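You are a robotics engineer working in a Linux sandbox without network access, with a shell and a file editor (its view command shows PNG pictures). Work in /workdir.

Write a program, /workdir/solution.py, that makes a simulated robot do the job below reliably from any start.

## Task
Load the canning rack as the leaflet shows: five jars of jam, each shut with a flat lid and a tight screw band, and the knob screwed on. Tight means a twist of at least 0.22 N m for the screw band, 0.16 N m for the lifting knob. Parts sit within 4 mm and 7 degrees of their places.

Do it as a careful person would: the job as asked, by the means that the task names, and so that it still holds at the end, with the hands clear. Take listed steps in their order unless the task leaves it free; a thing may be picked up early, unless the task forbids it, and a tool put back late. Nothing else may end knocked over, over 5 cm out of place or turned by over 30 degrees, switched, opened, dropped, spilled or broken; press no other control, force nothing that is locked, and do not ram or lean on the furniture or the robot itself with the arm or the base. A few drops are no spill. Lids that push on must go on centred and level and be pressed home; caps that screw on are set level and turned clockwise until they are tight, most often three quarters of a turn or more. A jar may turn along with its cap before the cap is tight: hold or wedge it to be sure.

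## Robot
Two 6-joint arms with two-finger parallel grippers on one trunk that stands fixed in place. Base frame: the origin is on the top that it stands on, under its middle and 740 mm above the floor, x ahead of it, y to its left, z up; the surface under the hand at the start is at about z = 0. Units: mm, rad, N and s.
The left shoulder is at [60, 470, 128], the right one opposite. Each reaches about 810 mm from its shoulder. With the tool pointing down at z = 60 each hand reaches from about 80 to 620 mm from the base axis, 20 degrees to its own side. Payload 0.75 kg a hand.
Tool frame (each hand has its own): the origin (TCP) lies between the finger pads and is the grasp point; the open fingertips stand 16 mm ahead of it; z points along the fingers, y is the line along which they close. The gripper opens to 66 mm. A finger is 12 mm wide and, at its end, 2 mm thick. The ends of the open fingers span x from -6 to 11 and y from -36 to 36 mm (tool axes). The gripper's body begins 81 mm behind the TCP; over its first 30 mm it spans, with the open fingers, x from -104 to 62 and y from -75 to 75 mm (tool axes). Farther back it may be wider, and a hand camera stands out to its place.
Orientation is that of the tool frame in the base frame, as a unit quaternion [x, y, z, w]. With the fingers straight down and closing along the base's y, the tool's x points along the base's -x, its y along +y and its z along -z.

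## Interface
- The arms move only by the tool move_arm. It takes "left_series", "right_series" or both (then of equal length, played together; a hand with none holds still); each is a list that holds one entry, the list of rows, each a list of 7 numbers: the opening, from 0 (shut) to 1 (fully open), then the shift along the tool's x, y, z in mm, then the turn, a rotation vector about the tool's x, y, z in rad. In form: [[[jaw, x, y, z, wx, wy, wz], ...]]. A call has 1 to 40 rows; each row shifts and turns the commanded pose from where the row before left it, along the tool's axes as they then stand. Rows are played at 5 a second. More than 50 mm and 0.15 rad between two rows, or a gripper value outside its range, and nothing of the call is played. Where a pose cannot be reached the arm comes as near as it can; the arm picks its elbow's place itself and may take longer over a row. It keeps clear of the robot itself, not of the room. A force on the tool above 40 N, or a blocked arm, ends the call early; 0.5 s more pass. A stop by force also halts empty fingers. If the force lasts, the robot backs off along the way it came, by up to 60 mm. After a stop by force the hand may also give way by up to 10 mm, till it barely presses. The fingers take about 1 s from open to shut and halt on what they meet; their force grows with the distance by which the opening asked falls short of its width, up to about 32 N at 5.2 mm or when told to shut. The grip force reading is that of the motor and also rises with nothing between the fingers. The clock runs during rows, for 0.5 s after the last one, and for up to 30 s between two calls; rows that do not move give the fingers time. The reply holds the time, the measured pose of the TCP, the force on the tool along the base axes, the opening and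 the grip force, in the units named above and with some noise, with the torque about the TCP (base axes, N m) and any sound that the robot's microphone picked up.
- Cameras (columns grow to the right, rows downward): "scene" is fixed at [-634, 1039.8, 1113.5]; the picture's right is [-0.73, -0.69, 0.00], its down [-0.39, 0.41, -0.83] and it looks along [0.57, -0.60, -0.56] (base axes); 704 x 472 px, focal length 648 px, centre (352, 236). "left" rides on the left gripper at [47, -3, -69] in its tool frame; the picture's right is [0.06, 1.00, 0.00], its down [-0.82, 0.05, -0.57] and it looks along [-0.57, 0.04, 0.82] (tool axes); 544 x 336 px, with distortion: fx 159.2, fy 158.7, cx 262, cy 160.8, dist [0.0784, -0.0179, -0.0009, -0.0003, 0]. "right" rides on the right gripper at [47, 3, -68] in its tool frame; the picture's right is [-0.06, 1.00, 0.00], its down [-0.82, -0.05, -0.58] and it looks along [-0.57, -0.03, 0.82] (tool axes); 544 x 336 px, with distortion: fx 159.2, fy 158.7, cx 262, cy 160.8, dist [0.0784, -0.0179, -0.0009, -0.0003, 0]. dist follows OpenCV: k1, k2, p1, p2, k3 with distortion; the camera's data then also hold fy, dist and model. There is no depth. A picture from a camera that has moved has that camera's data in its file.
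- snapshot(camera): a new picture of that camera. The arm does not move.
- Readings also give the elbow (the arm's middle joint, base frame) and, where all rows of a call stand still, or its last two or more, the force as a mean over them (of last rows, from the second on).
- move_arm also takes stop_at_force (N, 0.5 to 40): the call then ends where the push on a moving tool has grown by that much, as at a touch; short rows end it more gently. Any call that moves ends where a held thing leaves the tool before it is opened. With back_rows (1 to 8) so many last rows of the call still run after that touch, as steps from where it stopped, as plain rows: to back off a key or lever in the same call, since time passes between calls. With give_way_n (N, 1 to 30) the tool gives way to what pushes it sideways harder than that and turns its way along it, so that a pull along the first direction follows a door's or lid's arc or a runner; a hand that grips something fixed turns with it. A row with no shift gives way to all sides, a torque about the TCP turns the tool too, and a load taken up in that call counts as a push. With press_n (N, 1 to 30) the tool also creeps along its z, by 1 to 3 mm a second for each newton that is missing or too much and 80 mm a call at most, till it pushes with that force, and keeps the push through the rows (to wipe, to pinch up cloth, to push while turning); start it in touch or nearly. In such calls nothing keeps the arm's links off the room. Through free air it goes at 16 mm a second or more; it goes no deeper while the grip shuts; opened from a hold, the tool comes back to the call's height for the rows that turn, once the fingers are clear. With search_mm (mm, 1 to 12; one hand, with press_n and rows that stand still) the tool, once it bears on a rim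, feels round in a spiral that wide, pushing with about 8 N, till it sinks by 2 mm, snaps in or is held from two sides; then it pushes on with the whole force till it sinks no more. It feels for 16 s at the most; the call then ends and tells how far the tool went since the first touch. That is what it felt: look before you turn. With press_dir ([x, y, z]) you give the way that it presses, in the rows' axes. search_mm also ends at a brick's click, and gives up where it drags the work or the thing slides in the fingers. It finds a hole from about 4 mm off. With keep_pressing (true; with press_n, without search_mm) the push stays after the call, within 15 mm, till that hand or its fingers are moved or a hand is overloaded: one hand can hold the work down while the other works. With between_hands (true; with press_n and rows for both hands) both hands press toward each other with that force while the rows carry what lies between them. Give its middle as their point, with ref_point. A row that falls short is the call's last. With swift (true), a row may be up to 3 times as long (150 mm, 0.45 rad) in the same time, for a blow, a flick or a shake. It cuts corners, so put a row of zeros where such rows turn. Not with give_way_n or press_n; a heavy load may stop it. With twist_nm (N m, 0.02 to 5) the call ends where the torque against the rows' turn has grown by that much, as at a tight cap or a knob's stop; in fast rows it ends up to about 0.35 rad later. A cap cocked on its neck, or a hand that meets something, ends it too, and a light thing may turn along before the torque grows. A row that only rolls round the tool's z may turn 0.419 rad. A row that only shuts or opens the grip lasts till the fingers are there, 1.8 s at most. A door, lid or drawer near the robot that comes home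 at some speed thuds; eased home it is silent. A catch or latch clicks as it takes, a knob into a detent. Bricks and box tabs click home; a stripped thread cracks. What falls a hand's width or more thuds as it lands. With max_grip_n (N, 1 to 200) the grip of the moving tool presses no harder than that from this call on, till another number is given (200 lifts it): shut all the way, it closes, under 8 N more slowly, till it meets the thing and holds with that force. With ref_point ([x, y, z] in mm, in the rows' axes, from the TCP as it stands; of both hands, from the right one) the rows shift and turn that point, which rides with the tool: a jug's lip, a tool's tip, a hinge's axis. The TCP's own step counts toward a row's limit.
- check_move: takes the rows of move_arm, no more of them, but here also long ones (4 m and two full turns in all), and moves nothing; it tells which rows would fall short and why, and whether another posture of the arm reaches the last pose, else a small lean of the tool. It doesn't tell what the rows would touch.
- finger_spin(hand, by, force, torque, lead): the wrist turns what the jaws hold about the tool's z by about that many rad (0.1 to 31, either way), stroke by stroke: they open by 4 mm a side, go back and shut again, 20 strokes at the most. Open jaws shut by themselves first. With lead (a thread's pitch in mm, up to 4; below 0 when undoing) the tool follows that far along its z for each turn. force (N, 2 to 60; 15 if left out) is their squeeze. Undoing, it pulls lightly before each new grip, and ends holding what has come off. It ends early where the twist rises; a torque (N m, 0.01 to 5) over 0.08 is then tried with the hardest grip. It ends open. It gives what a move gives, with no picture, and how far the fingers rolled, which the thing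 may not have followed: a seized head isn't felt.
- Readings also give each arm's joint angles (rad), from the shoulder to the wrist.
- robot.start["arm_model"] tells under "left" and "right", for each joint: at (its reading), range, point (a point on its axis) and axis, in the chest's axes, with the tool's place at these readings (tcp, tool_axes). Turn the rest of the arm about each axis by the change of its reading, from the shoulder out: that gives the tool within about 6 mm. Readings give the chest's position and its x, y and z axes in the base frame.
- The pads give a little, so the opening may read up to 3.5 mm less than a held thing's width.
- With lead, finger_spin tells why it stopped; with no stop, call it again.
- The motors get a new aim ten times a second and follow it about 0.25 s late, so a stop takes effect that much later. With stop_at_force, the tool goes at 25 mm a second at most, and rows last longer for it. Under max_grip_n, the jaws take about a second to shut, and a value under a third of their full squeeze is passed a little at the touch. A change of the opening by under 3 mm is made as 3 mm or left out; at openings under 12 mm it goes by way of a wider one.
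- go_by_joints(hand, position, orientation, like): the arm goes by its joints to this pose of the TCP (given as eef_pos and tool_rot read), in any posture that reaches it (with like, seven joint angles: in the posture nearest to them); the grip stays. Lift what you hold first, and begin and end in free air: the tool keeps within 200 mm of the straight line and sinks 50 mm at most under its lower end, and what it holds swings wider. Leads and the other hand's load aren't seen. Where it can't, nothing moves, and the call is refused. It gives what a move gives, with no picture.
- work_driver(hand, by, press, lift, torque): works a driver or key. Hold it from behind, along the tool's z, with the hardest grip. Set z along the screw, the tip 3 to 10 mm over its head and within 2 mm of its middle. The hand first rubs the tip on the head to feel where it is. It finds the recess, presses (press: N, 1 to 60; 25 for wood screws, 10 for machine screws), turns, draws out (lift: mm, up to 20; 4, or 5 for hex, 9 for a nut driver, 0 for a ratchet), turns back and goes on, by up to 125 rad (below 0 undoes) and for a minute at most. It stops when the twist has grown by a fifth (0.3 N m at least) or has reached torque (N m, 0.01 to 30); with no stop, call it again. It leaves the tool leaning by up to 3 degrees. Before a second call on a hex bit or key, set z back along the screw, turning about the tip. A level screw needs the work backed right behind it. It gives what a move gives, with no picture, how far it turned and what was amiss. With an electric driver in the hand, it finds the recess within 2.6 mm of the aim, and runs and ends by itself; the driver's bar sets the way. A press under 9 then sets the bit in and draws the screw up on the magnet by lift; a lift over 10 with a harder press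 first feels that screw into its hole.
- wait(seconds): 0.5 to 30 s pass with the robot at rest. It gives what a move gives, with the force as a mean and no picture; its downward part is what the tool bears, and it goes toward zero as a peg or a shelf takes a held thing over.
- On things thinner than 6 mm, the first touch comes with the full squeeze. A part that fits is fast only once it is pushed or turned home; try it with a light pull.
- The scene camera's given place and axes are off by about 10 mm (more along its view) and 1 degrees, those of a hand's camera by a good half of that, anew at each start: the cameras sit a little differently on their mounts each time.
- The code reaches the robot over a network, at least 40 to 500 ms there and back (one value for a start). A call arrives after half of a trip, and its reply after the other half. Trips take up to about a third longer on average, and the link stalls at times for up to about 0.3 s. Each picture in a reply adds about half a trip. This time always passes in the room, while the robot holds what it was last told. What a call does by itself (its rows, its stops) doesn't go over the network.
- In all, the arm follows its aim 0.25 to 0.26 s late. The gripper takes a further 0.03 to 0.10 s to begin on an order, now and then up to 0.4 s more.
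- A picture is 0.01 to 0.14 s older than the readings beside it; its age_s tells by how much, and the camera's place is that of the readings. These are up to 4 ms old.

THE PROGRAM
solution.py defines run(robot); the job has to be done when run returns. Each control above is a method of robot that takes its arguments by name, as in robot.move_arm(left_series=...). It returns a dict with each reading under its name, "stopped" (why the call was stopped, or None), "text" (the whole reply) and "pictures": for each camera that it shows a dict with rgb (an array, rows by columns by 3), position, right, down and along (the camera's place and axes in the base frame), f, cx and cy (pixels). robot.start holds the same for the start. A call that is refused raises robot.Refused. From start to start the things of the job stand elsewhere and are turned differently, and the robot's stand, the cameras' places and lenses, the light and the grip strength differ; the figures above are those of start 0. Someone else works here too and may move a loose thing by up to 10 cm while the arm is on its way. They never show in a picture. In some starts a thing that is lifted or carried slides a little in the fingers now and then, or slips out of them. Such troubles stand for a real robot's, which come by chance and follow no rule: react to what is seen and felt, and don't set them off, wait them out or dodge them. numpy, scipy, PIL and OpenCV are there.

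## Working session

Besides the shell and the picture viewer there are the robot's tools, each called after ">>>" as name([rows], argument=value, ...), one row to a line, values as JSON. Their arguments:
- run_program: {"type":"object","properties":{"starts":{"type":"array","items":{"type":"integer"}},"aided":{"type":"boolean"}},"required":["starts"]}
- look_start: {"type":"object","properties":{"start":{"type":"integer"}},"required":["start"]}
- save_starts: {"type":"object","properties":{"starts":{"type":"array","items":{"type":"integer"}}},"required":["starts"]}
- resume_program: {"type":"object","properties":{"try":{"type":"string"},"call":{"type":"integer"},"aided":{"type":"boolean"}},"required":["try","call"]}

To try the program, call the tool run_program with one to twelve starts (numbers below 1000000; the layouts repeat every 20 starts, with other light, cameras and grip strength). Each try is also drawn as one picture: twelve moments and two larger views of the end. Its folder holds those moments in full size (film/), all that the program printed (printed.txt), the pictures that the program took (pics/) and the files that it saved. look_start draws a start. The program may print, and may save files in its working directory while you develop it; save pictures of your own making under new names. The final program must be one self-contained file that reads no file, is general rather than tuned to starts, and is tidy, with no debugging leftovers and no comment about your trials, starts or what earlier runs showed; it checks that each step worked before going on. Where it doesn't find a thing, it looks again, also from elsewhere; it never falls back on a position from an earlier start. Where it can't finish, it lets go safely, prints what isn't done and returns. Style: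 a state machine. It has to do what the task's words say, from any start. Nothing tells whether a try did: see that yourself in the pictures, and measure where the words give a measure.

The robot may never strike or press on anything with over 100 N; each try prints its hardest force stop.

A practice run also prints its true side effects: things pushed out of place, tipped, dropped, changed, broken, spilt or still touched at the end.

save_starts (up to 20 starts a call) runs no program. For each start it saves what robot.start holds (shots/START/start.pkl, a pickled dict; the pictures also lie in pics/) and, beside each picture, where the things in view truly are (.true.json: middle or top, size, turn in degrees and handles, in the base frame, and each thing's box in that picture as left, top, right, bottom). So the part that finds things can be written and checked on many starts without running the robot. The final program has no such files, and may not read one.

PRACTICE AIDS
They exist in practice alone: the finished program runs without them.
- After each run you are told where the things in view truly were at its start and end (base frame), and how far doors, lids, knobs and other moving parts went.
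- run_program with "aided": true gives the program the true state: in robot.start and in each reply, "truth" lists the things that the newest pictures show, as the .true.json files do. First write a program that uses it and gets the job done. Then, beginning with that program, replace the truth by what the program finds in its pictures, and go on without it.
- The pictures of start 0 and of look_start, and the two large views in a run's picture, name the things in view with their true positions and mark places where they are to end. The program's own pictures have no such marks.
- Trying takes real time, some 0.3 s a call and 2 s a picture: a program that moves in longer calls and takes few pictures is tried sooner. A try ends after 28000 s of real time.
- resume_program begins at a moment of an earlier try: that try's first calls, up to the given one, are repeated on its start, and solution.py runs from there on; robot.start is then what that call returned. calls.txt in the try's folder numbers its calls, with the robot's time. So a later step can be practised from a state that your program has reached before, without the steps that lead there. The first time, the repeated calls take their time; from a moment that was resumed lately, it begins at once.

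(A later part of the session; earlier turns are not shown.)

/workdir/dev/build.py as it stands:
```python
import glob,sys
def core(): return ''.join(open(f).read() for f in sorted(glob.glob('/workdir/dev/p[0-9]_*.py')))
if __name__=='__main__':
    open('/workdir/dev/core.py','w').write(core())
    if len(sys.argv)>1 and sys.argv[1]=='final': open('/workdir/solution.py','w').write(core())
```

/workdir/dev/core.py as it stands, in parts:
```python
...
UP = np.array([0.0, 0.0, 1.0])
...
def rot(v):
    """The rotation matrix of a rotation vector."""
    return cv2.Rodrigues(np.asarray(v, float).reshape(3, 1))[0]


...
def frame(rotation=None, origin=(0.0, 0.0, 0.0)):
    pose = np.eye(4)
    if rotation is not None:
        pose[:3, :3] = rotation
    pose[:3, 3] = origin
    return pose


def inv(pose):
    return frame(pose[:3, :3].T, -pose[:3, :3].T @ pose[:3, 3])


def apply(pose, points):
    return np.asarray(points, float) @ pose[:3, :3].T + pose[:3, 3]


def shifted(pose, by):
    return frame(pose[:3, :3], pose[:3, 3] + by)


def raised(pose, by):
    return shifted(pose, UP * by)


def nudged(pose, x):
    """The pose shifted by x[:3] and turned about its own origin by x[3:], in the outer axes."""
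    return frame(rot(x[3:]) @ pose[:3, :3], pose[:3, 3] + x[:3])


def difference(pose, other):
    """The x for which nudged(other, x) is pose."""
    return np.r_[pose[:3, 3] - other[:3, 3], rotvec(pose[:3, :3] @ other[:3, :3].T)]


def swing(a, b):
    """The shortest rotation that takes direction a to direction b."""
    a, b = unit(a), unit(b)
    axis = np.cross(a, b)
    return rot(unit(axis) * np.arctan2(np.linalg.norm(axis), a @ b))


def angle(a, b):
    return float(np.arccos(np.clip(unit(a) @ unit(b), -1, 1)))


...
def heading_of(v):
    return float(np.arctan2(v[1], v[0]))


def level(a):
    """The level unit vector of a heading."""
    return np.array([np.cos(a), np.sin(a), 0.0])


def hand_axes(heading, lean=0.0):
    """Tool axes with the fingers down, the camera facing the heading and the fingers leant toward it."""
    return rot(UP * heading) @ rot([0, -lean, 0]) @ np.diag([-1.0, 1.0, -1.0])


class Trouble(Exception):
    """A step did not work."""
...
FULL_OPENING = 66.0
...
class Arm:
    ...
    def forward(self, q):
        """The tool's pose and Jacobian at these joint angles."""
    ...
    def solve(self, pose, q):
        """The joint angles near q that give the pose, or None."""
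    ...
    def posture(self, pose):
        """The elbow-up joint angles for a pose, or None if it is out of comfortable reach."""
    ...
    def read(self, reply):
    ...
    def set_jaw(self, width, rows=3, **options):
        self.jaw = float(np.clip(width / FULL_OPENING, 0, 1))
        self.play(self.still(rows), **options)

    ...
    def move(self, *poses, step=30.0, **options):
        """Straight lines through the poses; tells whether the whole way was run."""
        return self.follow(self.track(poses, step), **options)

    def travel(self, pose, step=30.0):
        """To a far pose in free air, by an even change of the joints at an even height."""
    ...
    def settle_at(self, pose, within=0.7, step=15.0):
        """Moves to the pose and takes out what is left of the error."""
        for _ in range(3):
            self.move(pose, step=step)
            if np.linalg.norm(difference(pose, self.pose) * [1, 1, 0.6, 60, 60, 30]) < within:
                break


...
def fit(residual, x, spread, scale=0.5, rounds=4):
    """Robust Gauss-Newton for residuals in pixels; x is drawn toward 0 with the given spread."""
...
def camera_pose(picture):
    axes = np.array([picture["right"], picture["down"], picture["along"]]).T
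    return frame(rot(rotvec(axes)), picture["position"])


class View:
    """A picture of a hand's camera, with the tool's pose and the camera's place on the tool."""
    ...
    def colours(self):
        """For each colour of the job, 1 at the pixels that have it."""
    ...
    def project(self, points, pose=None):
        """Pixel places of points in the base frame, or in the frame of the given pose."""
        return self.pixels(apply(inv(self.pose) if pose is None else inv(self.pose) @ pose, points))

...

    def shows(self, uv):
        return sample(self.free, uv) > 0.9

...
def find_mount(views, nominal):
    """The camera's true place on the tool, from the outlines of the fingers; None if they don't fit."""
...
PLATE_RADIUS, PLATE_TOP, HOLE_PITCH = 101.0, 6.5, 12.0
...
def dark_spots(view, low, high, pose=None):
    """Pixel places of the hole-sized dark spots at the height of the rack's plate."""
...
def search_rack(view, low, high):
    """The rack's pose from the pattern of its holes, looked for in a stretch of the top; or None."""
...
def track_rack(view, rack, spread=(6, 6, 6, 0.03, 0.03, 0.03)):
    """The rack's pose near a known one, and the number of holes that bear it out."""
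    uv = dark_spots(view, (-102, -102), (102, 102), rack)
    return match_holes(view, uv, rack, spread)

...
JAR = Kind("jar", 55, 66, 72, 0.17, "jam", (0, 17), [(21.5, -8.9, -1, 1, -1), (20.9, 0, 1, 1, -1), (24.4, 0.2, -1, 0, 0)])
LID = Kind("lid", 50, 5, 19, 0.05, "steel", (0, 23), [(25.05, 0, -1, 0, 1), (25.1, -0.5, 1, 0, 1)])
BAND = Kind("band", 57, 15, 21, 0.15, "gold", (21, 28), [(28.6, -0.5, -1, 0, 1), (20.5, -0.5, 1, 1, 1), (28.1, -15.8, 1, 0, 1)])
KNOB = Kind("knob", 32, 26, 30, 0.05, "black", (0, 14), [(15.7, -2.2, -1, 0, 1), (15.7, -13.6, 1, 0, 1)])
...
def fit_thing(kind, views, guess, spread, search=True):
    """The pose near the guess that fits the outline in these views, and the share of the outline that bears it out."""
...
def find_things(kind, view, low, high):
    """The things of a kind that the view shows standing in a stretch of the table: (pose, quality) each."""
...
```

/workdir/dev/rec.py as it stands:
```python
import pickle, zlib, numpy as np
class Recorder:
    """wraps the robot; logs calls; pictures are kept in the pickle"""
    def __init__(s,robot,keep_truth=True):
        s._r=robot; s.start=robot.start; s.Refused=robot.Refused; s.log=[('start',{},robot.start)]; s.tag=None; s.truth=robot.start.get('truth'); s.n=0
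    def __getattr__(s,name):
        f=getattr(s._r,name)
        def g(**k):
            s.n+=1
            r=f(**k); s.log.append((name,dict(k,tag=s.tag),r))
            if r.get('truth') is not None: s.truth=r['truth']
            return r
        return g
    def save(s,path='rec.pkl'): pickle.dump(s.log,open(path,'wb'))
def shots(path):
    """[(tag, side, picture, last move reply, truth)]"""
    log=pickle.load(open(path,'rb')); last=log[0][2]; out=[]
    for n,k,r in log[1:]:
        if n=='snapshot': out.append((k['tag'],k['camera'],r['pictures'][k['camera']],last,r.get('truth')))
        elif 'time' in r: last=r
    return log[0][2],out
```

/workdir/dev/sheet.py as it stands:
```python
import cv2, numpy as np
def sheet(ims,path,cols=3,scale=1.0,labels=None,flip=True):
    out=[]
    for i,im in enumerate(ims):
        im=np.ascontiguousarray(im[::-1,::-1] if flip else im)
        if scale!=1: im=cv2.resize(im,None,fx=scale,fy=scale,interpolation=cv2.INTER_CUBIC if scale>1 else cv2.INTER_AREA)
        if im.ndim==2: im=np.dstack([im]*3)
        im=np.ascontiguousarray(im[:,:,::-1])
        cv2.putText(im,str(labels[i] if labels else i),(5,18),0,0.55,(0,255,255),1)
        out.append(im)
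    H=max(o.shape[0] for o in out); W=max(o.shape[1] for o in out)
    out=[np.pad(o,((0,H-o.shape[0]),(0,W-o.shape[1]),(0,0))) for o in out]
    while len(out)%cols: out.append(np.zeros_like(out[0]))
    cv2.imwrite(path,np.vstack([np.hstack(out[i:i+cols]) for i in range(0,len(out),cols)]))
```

View /workdir/v/a.png

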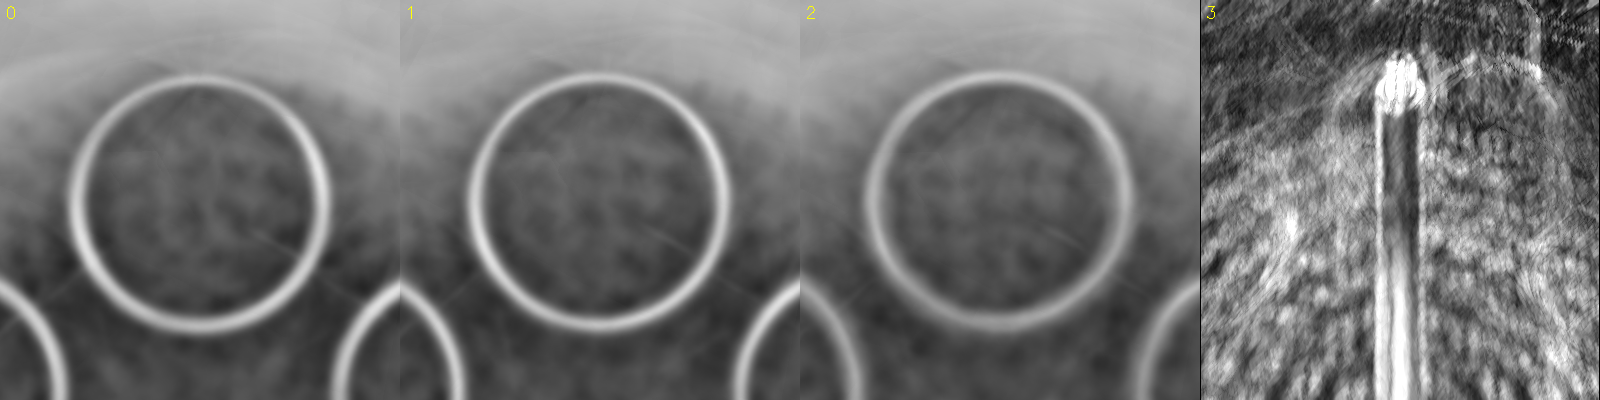

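```bash
cd /workdir
python3 - <<'E'
s=open('/workdir/dev/p3_view.py').read()
s=s.replace('''    def shows(self, uv):''','''    def hide(self, pose, radius, height):
        """Leaves out the pixels that a round thing with its top at this pose covers."""
        circle = radius * np.array([level(a) for a in np.linspace(0, 2 * np.pi, 24)])
        uv = self.project(np.vstack([circle, circle - height * UP]), pose)
        cv2.fillConvexPoly(self.free, cv2.convexHull(uv.round().astype(np.int32)), 0.0)

    def shows(self, uv):''',1)
open('/workdir/dev/p3_view.py','w').write(s)
E
cat > dev/p5_hand.py <<'E'

# ---------------------------------------------------------------- a hand with its camera

OFFSET_SPREAD = np.radians([1.3, 0.5, 0.5, 3.0, 2.2, 2.5])


def gripper_points(width):
    """Points on the gripper's outside, in the tool frame."""
    points = [(x, side * y, 16 - h) for h in range(0, 97, 8) for side in (1, -1)
              for x in np.linspace(-2.3 - 0.365 * h, 7.5 + 0.2 * h, 3 + h // 20)
              for y in (width / 2 + 0.1 * h, min(width / 2 + 2 + 0.44 * h, 78))]
    points += [(x, y, -81) for x in np.linspace(-104, 62, 12) for y in np.linspace(-75, 75, 11)]
    points += [(x, y, z) for x, z in ((40, -60), (55, -55), (70, -55), (78, -70)) for y in np.linspace(-24, 24, 5)]
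    return np.array(points, float)


class Hand(Arm):
    """An arm with its camera, and the pose in the tool frame of what it holds."""

    def __init__(self, robot, side):
        super().__init__(robot, side)
        self.nominal = inv(self.read_pose) @ camera_pose(robot.start["pictures"][side])
        self.mount = self.nominal
        self.kind, self.held = None, None

    def look(self):
        picture = self.robot.snapshot(camera=self.side)["pictures"][self.side]
        exact = self.solve(camera_pose(picture) @ inv(self.nominal), self.q)
        self.q = self.q if exact is None else exact
        return View(picture, self.pose, self.mount, self.width)

    def bearing(self, point):
        return heading_of(point - self.shoulder)

    def within_reach(self, pose):
        """The pose, with the fingers leant away from the shoulder as far as the reach needs; or None."""
        axis = np.cross(level(self.bearing(pose[:3, 3])), UP)
        for lean in (0, 0.06, 0.12, 0.2, 0.3, 0.4, 0.5, -0.1, -0.2):
            leant = nudged(pose, np.r_[0, 0, 0, lean * axis])
            if self.posture(leant) is not None:
                return leant
        return None

    def above(self, pose, height):
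        """The pose at this height, within reach."""
        high = self.within_reach(raised(pose, height - pose[2, 3]))
        if high is None:
            raise Trouble(f"the {self.side} arm can't get above {np.round(pose[:3, 3])}")
        return high

    def rise(self, height):
        if self.pose[2, 3] < height - 12:
            self.move(self.above(self.pose, height), settle=0)

    def fly(self, pose, height):
        """Up to the height, across, and down to the pose if that is lower."""
        self.rise(height)
        goal = self.above(pose, max(height, pose[2, 3]))
        self.travel(goal, step=45)
        if np.linalg.norm(self.pose[:3, 3] - goal[:3, 3]) > 25:
            raise Trouble(f"the {self.side} arm didn't get to {np.round(goal[:3, 3])}")
        if pose[2, 3] < height - 1:
            self.move(pose)

    def holds(self):
        return self.kind is not None and -6 < self.width - self.kind.width < 3


def find_offsets(hands, sightings):
    """Sets the arms' joint offsets from (hand, joint readings, rack in the tool frame) of a rack at rest.

    Gives the rack's pose and the worst misfit in mm.
    """
    hand, q, seen = sightings[-1]
    rough = hand.forward(q)[0] @ seen
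    start = frame(rot(UP * heading_of(rough[:3, 0])), rough[:3, 3] * [1, 1, 0])

    def rack(x):
        return nudged(start, np.r_[x[12:14], 0, 0, 0, x[14]])

    def misfit(x):
        offsets = dict(zip(hands, x[:12].reshape(2, 6)))
        return np.concatenate([difference(hand.forward(q + offsets[hand])[0] @ seen, rack(x)) * [1, 1, 1, 250, 250, 250]
                               for hand, q, seen in sightings])

    x = np.zeros(15)
    for scale in (20, 3, 0.5):
        x = fit(misfit, x, np.r_[OFFSET_SPREAD, OFFSET_SPREAD, 60, 60, 0.3], scale)
    for hand, offsets in zip(hands, x[:12].reshape(2, 6)):
        hand.offsets = offsets
    return rack(x), float(np.abs(misfit(x)).max())
E
cat > dev/p6_job.py <<'E'

# ---------------------------------------------------------------- the job

SLOT_RADIUS, RING_TOP, POST_TOP, POST_WIDTH = 70.0, 31.0, 100.0, 11.0
TIP = np.array([2.6, 0.0, 16.0])
CLEAR = 145.0
EMPTY, JARRED, LIDDED, BANDED, TIGHT = range(5)

# For each kind: its arm, how far below its top the fingertips go, the grip in N and how far its top ends above the rim.
HANDLING = {JAR: ("right", 24.0, 200, 0.0), LID: ("left", 3.5, 12, 2.0),
            BAND: ("left", 11.0, 15, 6.0), KNOB: ("right", 11.0, 200, 0.0)}
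STRETCH = {"left": ((70, 20), (640, 580)), "right": ((40, -540), (640, -60))}
SURVEY = {"left": [(230, 150, 0), (370, 170, 0), (370, 330, 0), (230, 330, 0), (380, 450, 0), (240, 240, -1.5), (300, 400, 1.4)],
          "right": [(180, -250, 0), (340, -280, 0), (420, -330, 0), (260, -400, 0), (330, -180, 0), (200, -280, 1.8), (340, -380, -1.2)]}
PARK = {"left": (240, 380, 230), "right": (240, -380, 230)}


def upright(pose):
    return frame(swing(pose[:3, 2], UP) @ pose[:3, :3], pose[:3, 3])


def apart(a, b):
    """The level distance between two poses."""
    return float(np.linalg.norm(a[:2, 3] - b[:2, 3]))


class Slot:
    """A wire ring of the rack: how far it is loaded, and where each arm has seen its jar's rim."""

    def __init__(self, index):
        self.place = SLOT_RADIUS * level(np.pi / 2 + index * 2 * np.pi / 5)
        self.stage, self.rims = EMPTY, {}


class Job:
    """The state machine: each state is a method that returns the next one."""

    def __init__(self, robot):
        self.hands = {side: Hand(robot, side) for side in ("left", "right")}
        self.left, self.right = self.hands.values()
        self.slots = [Slot(i) for i in range(5)]
        self.loose = {kind: [] for kind in HANDLING}
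        self.rack = self.kind = self.slot = self.thing = self.lean = None
        self.knob_tight = False

    # ---- helpers

    @property
    def hand(self):
        return self.hands[HANDLING[self.kind][0]]

    def park(self, hand):
        pose = frame(hand_axes(0), PARK[hand.side])
        if apart(hand.pose, pose) > 20:
            hand.fly(pose, CLEAR)

    def rim(self, slot, hand):
        """The pose of the rim of the slot's jar, as this hand knows it."""
        return slot.rims.get(hand.side, frame(origin=apply(self.rack, slot.place + (PLATE_TOP + JAR.height) * UP)))

    def clearance(self, pose, width, own):
        """How far the gripper at this pose keeps from all but the thing at own."""
        posts = [(0, 0, 52, 70), (0, 0, 40, 900), (*self.rack[:2, 3], 103, RING_TOP), (*self.rack[:2, 3], 6, POST_TOP)]
        others = [(self.rim(s, self.right), 29, 6) for s in self.slots if s.stage > EMPTY]
        others += [(p, kind.width / 2, 2) for kind, things in self.loose.items() for p, _ in things]
        posts += [(*p[:2, 3], radius, p[2, 3] + more) for p, radius, more in others if apart(p, own) > 25]
        points, posts = apply(pose, gripper_points(width)), np.array(posts)
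        gaps = np.maximum(np.linalg.norm(points[:, None, :2] - posts[:, :2], axis=2) - posts[:, 2], points[:, 2:] - posts[:, 3])
        behind = max(own[0, 3], 380) + 50 + 0.4 * points[:, 2] - points[:, 0]  # the leaflet leans behind the things
        return min(gaps.min(), behind.min())

    def best_heading(self, hand, pose_at, width, own, turns=np.arange(-3.0, 3.01, 0.2)):
        """The heading near the arm's own bearing at which the tool's pose is reachable and clear; or None."""
        bearing, best, least = hand.bearing(own[:3, 3]), None, np.inf
        for turn in sorted(turns, key=abs):
            if 3 * abs(turn) >= least:
                break
            pose = pose_at(bearing + turn)
            if hand.posture(pose) is None or hand.posture(raised(pose, 20)) is None:
                continue
            gap = self.clearance(pose, width, own)
            cost = 3 * abs(turn) + 2 * max(0.0, 12 - gap)
            if gap > 0 and cost < least:
                best, least = bearing + turn, cost
        return best

    def grasp(self, kind, thing, heading, lean):
        """The tool's pose that takes the thing."""
        axes = swing(UP, thing[:3, 2]) @ hand_axes(heading, lean)
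        return frame(axes, thing[:3, 3] - HANDLING[kind][1] * thing[:3, 2] - axes @ TIP)

    def setting(self, hand, seat, heading):
        """The tool's pose that puts what it holds at the seat."""
        axes = hand_axes(heading, self.lean)
        axes = swing(axes @ hand.held[:3, 2], seat[:3, 2]) @ axes
        return frame(axes, seat[:3, 3] - axes @ hand.held[:3, 3])

    def note(self, kind, view):
        """Updates the list of loose things of a kind from a view."""
        found = [f for f in find_things(kind, view, *STRETCH[HANDLING[kind][0]]) if apart(f[0], self.rack) > PLATE_RADIUS]
        for pose, quality in found:
            quality -= np.linalg.norm(view.eye - pose[:3, 3]) / 1500
            near = [t for t in self.loose[kind] if apart(t[0], pose) < 0.8 * kind.width]
            if all(quality > q for _, q in near):
                self.forget(kind, pose)
                self.loose[kind].append((pose, quality))
        return found

    def forget(self, kind, pose):
        self.loose[kind] = [t for t in self.loose[kind] if apart(t[0], pose) >= 0.8 * kind.width]

    def follow_rack(self, view):
        """Updates the rack's pose from a view of the right hand; tells whether it showed."""
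        rack, count = track_rack(view, self.rack, (4, 4, 1.5, 0.006, 0.006, 0.03))
        spots = len(dark_spots(view, (-65, -65), (65, 65), rack))
        if count < max(20, 0.6 * spots):
            rack = search_rack(view, self.rack[:2, 3] - 110, self.rack[:2, 3] + 110)
        if rack is not None:
            self.rack = rack
        return rack is not None

    # ---- states

    def fit_cameras(self):
        for hand in (self.right, self.left):
            views = [hand.look()]
            for width in (40, 20, 55, 30):
                hand.set_jaw(width)
                views.append(hand.look())
                mount = find_mount(views[-3:], hand.nominal) if len(views) >= 3 else None
                if mount is not None:
                    break
            hand.set_jaw(FULL_OPENING)
            if mount is None:
                raise Trouble(f"the {hand.side} camera doesn't show its fingers")
            hand.mount = mount
        return self.fit_arms

    def fit_arms(self):
        sightings = []
        for hand, other in ((self.left, self.right), (self.right, self.left)):
            self.park(other)
            place, count = None, 0
            if sightings:
                place = (other.forward(sightings[-1][1])[0] @ sightings[-1][2])[:3, 3]
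            for turn, back, height, lean in ((0, 130, 230, 0.15), (0.7, 70, 170, 0.3), (-0.7, 70, 170, 0.3), (0, 30, 200, 0.4),
                                             (0, 150, 150, 0), (0.4, 110, 240, 0.2), (-0.4, 110, 240, 0.2), (0, 190, 260, 0.3)):
                aim = np.array([330.0, -40, 0]) if place is None else place
                heading = hand.bearing(aim) + turn
                pose = hand.within_reach(frame(hand_axes(heading, lean), aim * [1, 1, 0] - back * level(heading) + height * UP))
                if pose is None or np.hypot(*pose[:2, 3]) < 190 or count >= 5:
                    continue
                hand.fly(pose, CLEAR)
                view = hand.look()
                rack = search_rack(view, (120, -220), (540, 140))
                if rack is not None and track_rack(view, rack)[1] >= 70:
                    sightings.append((hand, hand.q.copy(), inv(view.tool) @ rack))
                    place, count = rack[:3, 3], count + 1
            if count < 3:
                raise Trouble(f"the {hand.side} hand doesn't see the rack")
        self.rack, worst = find_offsets([self.left, self.right], sightings)
        print("offsets", np.degrees([self.left.offsets, self.right.offsets]).round(2), worst, len(sightings), self.rack[:3, 3])
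        if worst > 2.5:
            raise Trouble("the sightings of the rack don't agree")
        return self.fetch_rack

    def rack_spot(self, views):
        """A bare place on the table where both arms reach all of the rack's rings."""
        bare = False
        for view in views:
            wood, seen, points = view.plan(view.colours["wood"], (40, -260), (540, 180), 0.0, 2.0)
            bare = bare | (seen & (wood > 0.5))
        bare |= np.linalg.norm(points[..., :2] - self.rack[:2, 3], axis=2) < PLATE_RADIUS + 6
        room = 2.0 * ndimage.distance_transform_edt(np.pad(ndimage.binary_closing(np.pad(bare, 2, "edge"), iterations=2)[2:-2, 2:-2], 1))[1:-1, 1:-1]
        rings = points[..., None, :2] + np.array([self.rack[:3, :3] @ s.place for s in self.slots])[:, :2]
        left, right = (np.linalg.norm(rings - hand.shoulder[:2], axis=3).max(2) for hand in (self.left, self.right))
        mast = np.linalg.norm(rings, axis=3).min(2)
        cost = np.maximum(left, 560) + 5 * np.maximum(right - 555, 0) + 3 * np.maximum(150 - mast, 0)
        cost += 1.5 * np.maximum(114 - room, 0) + 30 * np.maximum(PLATE_RADIUS + 4 - room, 0)
        best = np.unravel_index(np.argmin(cost), cost.shape)
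        print("spot", points[best], room[best], left[best], right[best], mast[best])
        if room[best] < PLATE_RADIUS or left[best] > 645:
            raise Trouble("there is no bare place for the rack")
        return points[best]

    def fetch_rack(self):
        """Carries the empty rack by its post to where both arms reach it."""
        hand, views = self.right, []
        for x, y, heading in ((200, -40, 1.3), (200, -160, 0.9), (190, -100, 0)):
            hand.fly(frame(hand_axes(heading), (x, y, 250)), CLEAR)
            views.append(hand.look())
        for view in views:
            self.note(JAR, view)
        spot = self.rack_spot(views)
        heading = hand.bearing(self.rack[:3, 3])

        def hold(lean):
            axes = hand_axes(heading, lean)
            return frame(axes, apply(self.rack, 62 * UP) - axes @ TIP)

        lean = next((v for v in (0, 0.1, 0.2, 0.3, 0.4) if hand.posture(raised(hold(v), 35)) is not None), 0.4)
        hand.jaw = 45 / FULL_OPENING
        hand.fly(hand.above(shifted(hold(lean), -25 * level(heading)), CLEAR), CLEAR)
        if not self.follow_rack(hand.look()):
            raise Trouble("the rack doesn't show")
        hand.move(raised(hold(lean), 25), hold(lean), step=20)
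        hand.settle_at(hold(lean), within=1.2)
        hand.set_jaw(0, max_grip_n=200)
        if abs(hand.width - POST_WIDTH) > 4:
            raise Trouble("the fingers missed the rack's post")
        taken = hand.pose
        put = shifted(taken, (spot - self.rack[:3, 3]) * [1, 1, 0])
        hand.settle_at(raised(taken, 30), within=4)
        print('lifted', hand.pose[:3, 3] - taken[:3, 3])
        hand.move(raised(put, 30), step=15)
        print('carried', hand.pose[:3, 3] - put[:3, 3])
        hand.settle_at(raised(put, 10), within=2)
        hand.move(raised(put, -1), step=4, free=False)
        print('down', hand.pose[:3, 3] - put[:3, 3])
        self.rack = hand.pose @ inv(taken) @ self.rack
        self.rack = frame(rot(UP * heading_of(self.rack[:3, 0])), self.rack[:3, 3] * [1, 1, 0])
        hand.set_jaw(45)
        hand.rise(CLEAR)
        hand.jaw = 1.0
        hand.move(shifted(hand.pose, -40 * level(heading) + 25 * UP))
        if not self.follow_rack(hand.look()):
            raise Trouble("the rack doesn't show")
        print('rack', self.rack[:3, 3], self.rack[:3, 2])
        return self.plan if np.linalg.norm(self.rack[:2, 3] - spot[:2]) < 12 else self.fetch_rack

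    def plan(self):
        """Picks the next step, in the leaflet's order."""
        stage = min(slot.stage for slot in self.slots)
        if stage == BANDED:
            return None
        self.kind = (JAR, LID, BAND)[stage]
        hand = self.hand
        self.park(self.left if hand is self.right else self.right)
        self.slot = max((s for s in self.slots if s.stage == stage),
                        key=lambda s: np.linalg.norm(self.rim(s, hand)[:2, 3] - hand.shoulder[:2]))
        rim = self.rim(self.slot, hand)
        for self.lean in (0, 0.08, 0.16, 0.24, 0.32, 0.4, 0.48):
            if self.best_heading(hand, lambda a: raised(self.grasp(self.kind, rim, a, self.lean), 12), FULL_OPENING, rim,
                                 np.arange(-0.6, 0.61, 0.2) if self.lean else np.arange(-3.0, 3.01, 0.2)) is not None:
                return self.find
        raise Trouble(f"the {hand.side} arm can't reach a ring of the rack")

    def find(self):
        """Finds a loose thing of the kind and looks at it from above."""
        kind, hand = self.kind, self.hand
        hand.jaw = 1.0
        outlooks = list(SURVEY[hand.side])
        while True:
            if not self.loose[kind]:
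                if not outlooks:
                    raise Trouble(f"no loose {kind.name} is to be seen")
                x, y, heading = outlooks.pop(0)
                hand.fly(frame(hand_axes(heading), (x, y, 230)), CLEAR)
                view = hand.look()
                for other in HANDLING:
                    if HANDLING[other][0] == hand.side:
                        self.note(other, view)
                continue
            guess = max(self.loose[kind], key=lambda t: min(t[1], 0.7) - apart(t[0], self.rack) / 3000)[0]
            heading = self.best_heading(hand, lambda a: self.grasp(kind, guess, a, self.lean), FULL_OPENING, guess)
            self.forget(kind, guess)
            if heading is None:
                continue
            hand.fly(hand.above(frame(hand_axes(heading, self.lean), guess[:3, 3]), max(CLEAR, guess[2, 3] + 95)), CLEAR)
            near = [pose for pose, _ in self.note(kind, hand.look()) if apart(pose, guess) < 25]
            if near:
                self.thing = near[0]
                return self.pick

    def pick(self):
        kind, hand = self.kind, self.hand
        self.forget(kind, self.thing)
        heading = self.best_heading(hand, lambda a: self.grasp(kind, self.thing, a, self.lean), FULL_OPENING, self.thing)
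        if heading is None:
            raise Trouble(f"the {kind.name} can't be reached")
        for _ in range(3):
            guess = self.thing
            pose = self.grasp(kind, guess, heading, self.lean)
            hand.move(hand.within_reach(shifted(pose, (HANDLING[kind][1] + 28) * guess[:3, 2])))
            self.thing, quality = fit_thing(kind, [hand.look()], guess, [2.5, 2.5, 2.5, 0.07, 0.07])
            print('  near', kind.name, self.thing[:3, 3].round(1), self.thing[:3, 2].round(3), round(quality, 2), self.lean)
            if quality < 0.6:
                return self.find
            if angle(self.thing[:3, 2], UP) < 0.085:
                self.thing = upright(self.thing)
            if apart(self.thing, guess) < 4 and angle(self.thing[:3, 2], guess[:3, 2]) < 0.08:
                break
        pose = self.grasp(kind, self.thing, heading, self.lean)
        axis = self.thing[:3, 2]
        hand.move(shifted(pose, (HANDLING[kind][1] + 8) * axis), pose, step=[20, 10])
        hand.settle_at(pose, within=1.0)
        print('  at', difference(hand.pose, pose).round(2))
        hand.set_jaw(0, max_grip_n=HANDLING[kind][2])
        hand.kind, hand.held = kind, inv(hand.pose) @ self.thing
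        hand.held[1, 3] = 0
        print('  width', hand.width)
        if not hand.holds():
            raise Trouble(f"the fingers missed the {kind.name}")
        hand.move(shifted(pose, 15 * axis), hand.above(pose, pose[2, 3] + 50), step=[10, 25])
        self.check_hold(hand, hand.look())
        return self.place

    def check_hold(self, hand, view):
        """Measures how the thing sits in the fingers, and leaves it out of the view."""
        if not hand.holds():
            raise Trouble(f"the {hand.kind.name} slipped out of the fingers")
        pose, quality = fit_thing(hand.kind, [view], view.tool @ hand.held, [2, 2, 2, 0.08, 0.08])
        print('  held', (inv(view.tool) @ pose)[:3, 3].round(1), (inv(view.tool) @ pose)[:3, 2].round(3), round(quality, 2), 'was', hand.held[:3, 3].round(1), hand.held[:3, 2].round(3))
        if quality > 0.55:
            hand.held = inv(view.tool) @ pose
        view.hide(view.tool @ hand.held, hand.kind.width / 2 + 2, hand.kind.height)

    def place(self):
        kind, hand, slot = self.kind, self.hand, self.slot
        seat = raised(self.rim(slot, hand), HANDLING[kind][3])
        heading = self.best_heading(hand, lambda a: self.setting(hand, seat, a), FULL_OPENING, seat)
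        if heading is None:
            raise Trouble(f"the {kind.name}'s place can't be reached")
        hand.fly(hand.above(self.setting(hand, seat, heading), CLEAR + (30 if kind is JAR else 0)), CLEAR + (30 if kind is JAR else 0))
        if kind is JAR:
            hand.move(raised(self.setting(hand, seat, heading), 50))
        view = hand.look()
        self.check_hold(hand, view)
        if kind is JAR:
            before = self.rack
            if not self.follow_rack(view):
                raise Trouble("the rack doesn't show")
            print('  rack', difference(self.rack, before).round(2))
        else:
            rim, quality = fit_thing(JAR if kind is LID else LID, [view], self.rim(slot, hand), [2, 2, 1.5, 0.005, 0.005])
            print('  rim', difference(rim, self.rim(slot, hand)).round(2), round(quality, 2))
            if kind is LID:
                slot.rims[hand.side] = upright(rim)
        pose = self.setting(hand, raised(upright(self.rim(slot, hand)), HANDLING[kind][3]), heading)
        entry = {JAR: RING_TOP - PLATE_TOP, LID: 4, BAND: 12}[kind]
        hand.move(raised(pose, entry + 14))
        hand.settle_at(raised(pose, entry + 5))
        print('  over', difference(hand.pose, raised(pose, entry + 5)).round(2))
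        hand.move(pose, step=5, free=False)
        print('  down', difference(hand.pose, pose).round(2), hand.force)
        hand.set_jaw(FULL_OPENING)
        hand.kind = None
        hand.move(raised(pose, HANDLING[kind][1] + 8), hand.above(pose, CLEAR), step=[12, 30])
        view = hand.look()
        seen, quality = fit_thing(kind, [view], raised(self.rim(slot, hand), HANDLING[kind][3]), [2.5, 2.5, 3, 0.05, 0.05])
        print('  placed', difference(seen, self.rim(slot, hand)).round(2), round(quality, 2))
        slot.stage += 1
        return self.plan
E
cat > dev/harness.py <<'E'
"""dev only: runs a Job with checkpoints; resumes from a checkpoint"""
import sys,pickle,traceback,time,os,json; sys.path.insert(0,'/workdir/dev')
import core
from core import *
from rec import Recorder
np.set_printoptions(precision=2,suppress=True,linewidth=200)
KINDS={k.name:k for k in (JAR,LID,BAND,KNOB)}
class P(pickle.Pickler):
    def persistent_id(s,o):
        if isinstance(o,Recorder): return 'robot'
        if isinstance(o,Kind): return o.name
def save(job,state,robot):
    os.makedirs('ck',exist_ok=True); P(open('ck/%03d.pkl'%robot.n,'wb')).dump((job,state.__name__ if state else None))
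def load(path,robot):
    class U(pickle.Unpickler):
        def persistent_load(s,i): return robot if i=='robot' else KINDS[i]
    job,name=U(open(path,'rb')).load(); robot.n=int(os.path.basename(path)[:3]); return job,name
def loop(job,state,robot,stop=None):
    try:
        while state:
            save(job,state,robot); print('[%d] %s'%(robot.n,state.__name__),job.kind.name if job.kind else '','t=%.0f'%max(h.reply['time'] for h in job.hands.values()))
            if stop and stop(job,state): break
            robot.tag=state.__name__; state=state()
        save(job,state,robot); print('[%d] end'%robot.n)
    except Exception: traceback.print_exc(file=sys.stdout)
    finally: robot.save()
E
python3 dev/build.py; cat > solution.py <<'E'
import sys; sys.path.insert(0,'/workdir/dev')
from harness import *
def run(robot):
    robot=Recorder(robot); job=Job(robot); loop(job,job.fit_cameras,robot)
E
python3 -c "import solution"
```

```text
(no output)
```

>>> run_program(starts=[3])

```text
start 3: the program ran to its end; ended at 532 s after 371 calls; force stops 0; side effects: none; picture: runs/008_start3/film.png
truly, at the start (base frame, mm): canning rack middle [371.0, -35.0, 50.0], turned -93.0 degrees; canning jar middle [286.0, -203.0, 41.0], turned 88.0 degrees; flat lid middle [297.0, 154.0, 19.0], turned 87.0 degrees; canning jar middle [372.0, -206.0, 41.0], turned 88.0 degrees; flat lid middle [381.0, 149.0, 19.0], turned 87.0 degrees; canning jar middle [458.0, -209.0, 41.0], turned 88.0 degrees; flat lid middle [465.0, 145.0, 19.0], turned 87.0 degrees; canning jar middle [260.0, -317.0, 41.0], turned 20.0 degrees; flat lid middle [301.0, 235.0, 19.0], turned 87.0 degrees; canning jar middle [381.0, -333.0, 41.0], turned 56.0 degrees; flat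 lid middle [385.0, 231.0, 19.0], turned 87.0 degrees; screw band middle [305.0, 317.0, 16.0], turned 87.0 degrees; screw band middle [389.0, 313.0, 16.0], turned 87.0 degrees; screw band middle [510.0, 274.0, 16.0], turned -118.0 degrees; screw band middle [310.0, 399.0, 16.0], turned 87.0 degrees; screw band middle [396.0, 439.0, 14.0], turned 66.0 degrees
truly, at the end (base frame, mm): canning rack middle [207.0, -5.0, 50.0], turned -93.0 degrees; canning jar middle [233.0, 60.0, 39.0], turned 122.0 degrees; flat lid middle [148.0, -44.0, 72.0], turned 61.0 degrees; canning jar middle [153.0, 37.0, 39.0], turned -38.0 degrees; flat lid middle [233.0, 60.0, 72.0], turned 67.0 degrees; canning jar middle [148.0, -44.0, 39.0], turned 76.0 degrees; flat lid middle [153.0, 38.0, 72.0], turned 94.0 degrees; canning jar middle [276.0, -8.0, 39.0], turned 115.0 degrees; flat lid middle [225.0, -72.0, 72.0], turned 57.0 degrees; canning jar middle [226.0, -72.0, 39.0], turned -98.0 degrees; flat lid middle [276.0, -8.0, 72.0], turned 103.0 degrees; screw band middle [276.0, -8.0, 74.0], turned 57.0 degrees; screw band middle [148.0, -44.0, 74.0], turned 102.0 degrees; screw band middle [151.0, 31.0, 77.0], turned -126.0 degrees; screw band middle [226.0, -72.0, 74.0], turned 53.0 degrees; screw band middle [236.0, 56.0, 75.0], turned 76.0 degrees
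 10.1  -0.02 -0.    0.  ] [ 0.94 -2.8  12.27]
  placed [ 1.87 -0.12  9.69  0.02 -0.    0.  ] 0.88
[286] plan band t=411
[286] find band t=411
[288] pick band t=416
  near band [298.9 316.6  23.2] [ 0.03 -0.02  1.  ] 0.99 0
  at [ 0.3  -1.39  0.79 -0.    0.    0.  ]
  width 55.9
  held [3.  0.  5.4] [-0.02 -0.01 -1.  ] 0.95 was [3.9 0.  5.6] [ 0. -0. -1.]
[297] place band t=427
  held [ 2.7 -0.1  6.2] [ 0.01  0.01 -1.  ] 0.6 was [3.  0.  5.4] [-0.02 -0.01 -1.  ]
  rim [0. 0. 0. 0. 0. 0.] 0.0
  over [-0.57 -0.88 -0.06 -0.    0.    0.  ]
  down [ 1.53  0.06  3.11 -0.01  0.    0.  ] [ 3.59 -8.86 12.73]
  placed [ 0.99  0.48  7.87 -0.04 -0.01  0.  ] 0.9
[308] plan band t=442
[308] find band t=442
[310] pick band t=446
  near band [381.3 313.   23.4] [ 0.02 -0.03  1.  ] 1.0 0
  at [ 0.38  0.6  -0.25  0.    0.    0.  ]
  width 56.1
  held [2.9 0.  4.1] [-0.01 -0.   -1.  ] 1.0 was [3.3 0.  3.8] [-0.   -0.01 -1.  ]
[317] place band t=455
  held [3.  0.3 4.3] [-0.02  0.01 -1.  ] 0.81 was [2.9 0.  4.1] [-0.01 -0.   -1.  ]
  rim [0. 0. 0. 0. 0. 0.] 0.0
  over [ 0.39 -0.05  0.37  0.    0.   -0.  ]
  down [ 1.85 -0.61  4.14 -0.   -0.   -0.  ] [ 0.89 -3.73 10.93]
  placed [ 1.17 -0.12  9.58 -0.01 -0.01 -0.  ] 0.78
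[326] plan band t=469
[326] find band t=469
[328] pick band t=473
  near band [387.1 441.2  21.6] [0.05 0.26 0.97] 0.92 0
  near band [387.5 441.7  21.8] [0.03 0.23 0.97] 0.91 0
  at [ 0.77 -0.29  0.12 -0.   -0.    0.  ]
  width 56.1
  held [ 1.9 -0.2  5.9] [-0.02 -0.03 -1.  ] 0.86 was [4.  0.  6.4] [-0.    0.01 -1.  ]
[338] place band t=485
  held [ 2.1 -0.1  6.5] [ 0.   -0.01 -1.  ] 0.62 was [ 1.9 -0.2  5.9] [-0.02 -0.03 -1.  ]
  rim [0. 0. 0. 0. 0. 0.] 0.0
  over [-1.74 -0.05 -0.97  0.    0.    0.  ]
  down [ 0.27 -2.72  6.66 -0.01 -0.    0.  ] [-0.18 -0.83 10.89]
  placed [ 4.33 -5.61  8.31  0.16  0.1  -0.  ] 0.43
[349] plan band t=501
[349] find band t=501
[351] pick band t=505
  near band [501.7 274.7  22.7] [ 0.03 -0.03  1.  ] 0.93 0
  near band [501.7 274.6  22.3] [ 0.01 -0.02  1.  ] 0.84 0
  at [ 0.49 -0.36 -0.48 -0.   -0.    0.  ]
  width 55.9
  held [1.5 0.2 3. ] [-0.    0.02 -1.  ] 0.89 was [1.7 0.  3.3] [ 0.01  0.   -1.  ]
[360] place band t=515
  held [1.6 0.3 2.9] [-0.01 -0.   -1.  ] 0.76 was [1.5 0.2 3. ] [-0.    0.02 -1.  ]
  rim [0. 0. 0. 0. 0. 0.] 0.0
  over [-1.14 -0.27 -0.29 -0.    0.   -0.  ]
  down [ 0.01 -2.62 12.62 -0.03 -0.01  0.  ] [-0.84 -1.67 20.9 ]
  placed [ 0.03 -7.2   8.48  0.11 -0.05  0.  ] 0.37
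[371] plan band t=531
[371] end
```

```bash
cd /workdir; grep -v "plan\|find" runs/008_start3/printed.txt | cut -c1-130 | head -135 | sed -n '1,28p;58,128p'
```

```text
[0] fit_cameras  t=0
[12] fit_arms  t=12
offsets [[-0.98 -0.18  0.31  1.93  1.88 -4.4 ]
 [ 0.21  0.01  0.24  0.02  1.1  -0.54]] 1.1431240790846644 10 [365.7 -34.9   0. ]
[34] fetch_rack  t=54
spot [202.  -6.   0.] 130.10764773832474 566.7194363673336 555.1344707657538 150.48282248096828
lifted [-0.53 -0.71 28.53]
carried [-0.49  0.48 26.83]
down [0.33 1.5  0.63]
rack [202.19  -4.31   0.91] [ 0. -0.  1.]
[57] pick jar t=88
  near jar [ 281.3 -203.3   73.9] [0.01 0.   1.  ] 0.91 0
  at [-0.13  0.47 -0.19  0.   -0.    0.  ]
  width 54.0
  held [ 3.  -0.  -8.9] [ 0.02 -0.   -1.  ] 0.91 was [ 2.5  0.  -9.2] [ 0.  0. -1.]
[64] place jar t=96
  held [ 3.  -0.  -8.8] [ 0.02 -0.   -1.  ] 0.97 was [ 3.  -0.  -8.9] [ 0.02 -0.   -1.  ]
  rack [-0.36  1.21  0.2   0.   -0.   -0.  ]
  over [-0.06 -0.52  2.78  0.   -0.   -0.  ]
  down [ 0.29  0.25  0.38  0.   -0.   -0.  ] [0.65 2.69 2.25]
  placed [ 0.58  0.04  0.83 -0.    0.01 -0.  ] 0.95
[78] pick jar t=117
  near jar [ 365.7 -205.1   74.1] [ 0.   -0.01  1.  ] 0.92 0
  near jar [ 365.8 -205.    73.9] [ 0.01 -0.    1.  ] 0.86 0
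  at [-0.15 -0.56  0.02 -0.01 -0.    0.  ]
  width 53.5
  held [ 3.3  0.3 -8. ] [ 0.03  0.01 -1.  ] 0.75 was [ 2.4  0.  -8. ] [ 0.01  0.   -1.  ]
[88] place jar t=128
  at [-0.22  0.03  0.06  0.    0.    0.  ]
  width 53.5
  held [ 3.4 -0.1 -8.9] [ 0.02 -0.   -1.  ] 0.82 was [ 2.5  0.  -8.3] [-0.  0. -1.]
[150] place jar t=220
  held [ 3.2 -0.1 -8.6] [ 0.02  0.01 -1.  ] 0.83 was [ 3.4 -0.1 -8.9] [ 0.02 -0.   -1.  ]
  rack [-1.48 -3.15 -1.39  0.    0.    0.  ]
  over [-0.36 -0.    0.34  0.    0.   -0.01]
  down [ 0.01  0.    0.81 -0.01 -0.    0.01] [-0.5  -1.26  5.09]
  placed [-0.57  1.13  1.66  0.02  0.    0.  ] 0.87
[165] pick lid t=248
  near lid [294.4 234.8  21.5] [ 0.   -0.02  1.  ] 1.0 0.08
  at [ 0.44  0.56 -0.32 -0.   -0.   -0.  ]
  width 48.8
  held [ 0.5 -0.1 12.9] [-0.07  0.   -1.  ] 0.86 was [ 1.6  0.  12.1] [-0.08  0.   -1.  ]
[172] place lid t=258
  held [ 0.4 -0.  13.4] [-0.03  0.   -1.  ] 0.79 was [ 0.5 -0.1 12.9] [-0.07  0.   -1.  ]
  rim [ 0.1   1.32 -0.19 -0.   -0.    0.  ] 0.56
  over [-0.74  1.15  0.83  0.01  0.   -0.  ]
  down [-0.4  -0.52  1.76 -0.01 -0.    0.01] [  2.99 -13.95  11.64]
  placed [ 0.16  2.81  7.37 -0.03  0.02 -0.  ] 0.83
[185] pick lid t=275
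  near lid [377.6 231.1  21.2] [ 0.03 -0.02  1.  ] 1.0 0
  at [ 0.55  0.07  1.12 -0.   -0.    0.  ]
  width 48.8
  held [ 2.1  0.  13.9] [ 0.01  0.02 -1.  ] 0.84 was [ 2.9  0.  13.3] [ 0.  0. -1.]
[194] place lid t=287
  held [ 2.3 -0.1 13.5] [-0.02 -0.   -1.  ] 0.88 was [ 2.1  0.  13.9] [ 0.01  0.02 -1.  ]
  rim [0. 0. 0. 0. 0. 0.] 0.0
  over [ 0.45  1.59 -0.52  0.01 -0.    0.  ]
  down [ 0.12 -0.8   1.06 -0.   -0.    0.  ] [ 1.49 -2.82  6.94]
  placed [-0.98  1.67  6.8  -0.02  0.08  0.  ] 0.79
[207] pick lid t=303
  near lid [290.7 152.4  21.7] [ 0.01 -0.01  1.  ] 0.9 0
  at [ 1.27 -0.71  0.56 -0.01 -0.   -0.  ]
  width 48.9
  held [ 3.5 -0.2 14.3] [-0.   -0.01 -1.  ] 0.96 was [ 4.5  0.  13.7] [-0.01  0.   -1.  ]
[216] place lid t=315
  held [ 4.2  0.1 13.3] [ 0.01  0.03 -1.  ] 0.63 was [ 3.5 -0.2 14.3] [-0.   -0.01 -1.  ]
  rim [0. 0. 0. 0. 0. 0.] 0.0
  over [-0.04 -0.52  1.57 -0.   -0.   -0.  ]
  down [ 0.48 -0.69  1.57  0.   -0.01  0.  ] [ 0.32 -1.12  7.98]
  placed [-0.43  1.3   6.26 -0.05  0.17 -0.  ] 0.59
[229] pick lid t=333
  near lid [374.  149.   21.5] [ 0.03 -0.01  1.  ] 0.85 0
  at [-0.38 -0.23 -0.4   0.   -0.    0.  ]
  width 48.8
  held [ 1.6 -0.1 12.6] [-0.01  0.01 -1.  ] 0.96 was [ 1.6  0.  12.7] [-0.  0. -1.]
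[236] place lid t=342
  held [ 1.9  0.3 13. ] [ 0.05  0.06 -1.  ] 0.74 was [ 1.6 -0.1 12.6] [-0.01  0.01 -1.  ]
  rim [ 0.5   1.67  1.44  0.   -0.    0.  ] 0.53
  over [-0.93 -0.69  1.49 -0.    0.01  0.  ]
  down [ 1.15  0.12  1.02 -0.   -0.   -0.  ] [-0.05 -0.82  3.88]
  placed [-3.3   0.41  0.61  0.   -0.02  0.  ] 0.56
[249] pick lid t=358
  near lid [458.2 145.6  21.6] [ 0.03 -0.02  1.  ] 0.85 0
  at [ 0.42  0.61  0.88  0.   -0.    0.  ]
  width 48.8
  held [ 1.7  0.1 13.2] [-0.02  0.01 -1.  ] 0.94 was [ 2.5  0.  13.3] [ 0.01  0.   -1.  ]
[256] place lid t=368
  held [ 2.7  0.4 11.4] [-0.05 -0.24 -0.97] 0.5 was [ 1.7  0.1 13.2] [-0.02  0.01 -1.  ]
  rim [0. 0. 0. 0. 0. 0.] 0.0
  over [-0.36  0.04  0.79  0.    0.   -0.  ]
  down [-0.57 -1.34  4.44 -0.01  0.    0.  ] [ 0.24 -2.83 11.75]
  placed [ 4.08  1.11  5.58 -0.11 -0.05  0.  ] 0.44
[268] pick band t=386
  near band [302.1 398.5  22.9] [-0.   -0.01  1.  ] 1.0 0.08
  at [ 0.74 -0.24 -0.36  0.   -0.   -0.  ]
  width 55.5
  held [ 2.  -0.   4.2] [-0.1  -0.   -0.99] 0.95 was [2.3 0.  4.9] [-0.08  0.01 -1.  ]
[275] place band t=395
  held [2.  0.  4.6] [-0.09 -0.   -1.  ] 0.8 was [ 2.  -0.   4.2] [-0.1  -0.   -0.99]
```

```bash
cd /workdir; cat > /tmp/a.py <<'E'
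import sys; sys.path.insert(0,'/workdir/dev')
from data import *
st,S=shots('runs/008_start3/rec.pkl'); P=[s for s in S if s[0]=='place']; print(len(P))
sheet([P[i][2]['rgb'][:250,70:470] for i in (8,9,10,11,16,17,20,21,26,27,28,29)],'v/a.png',cols=4)
E
python3 /tmp/a.py
```

```text
30
```

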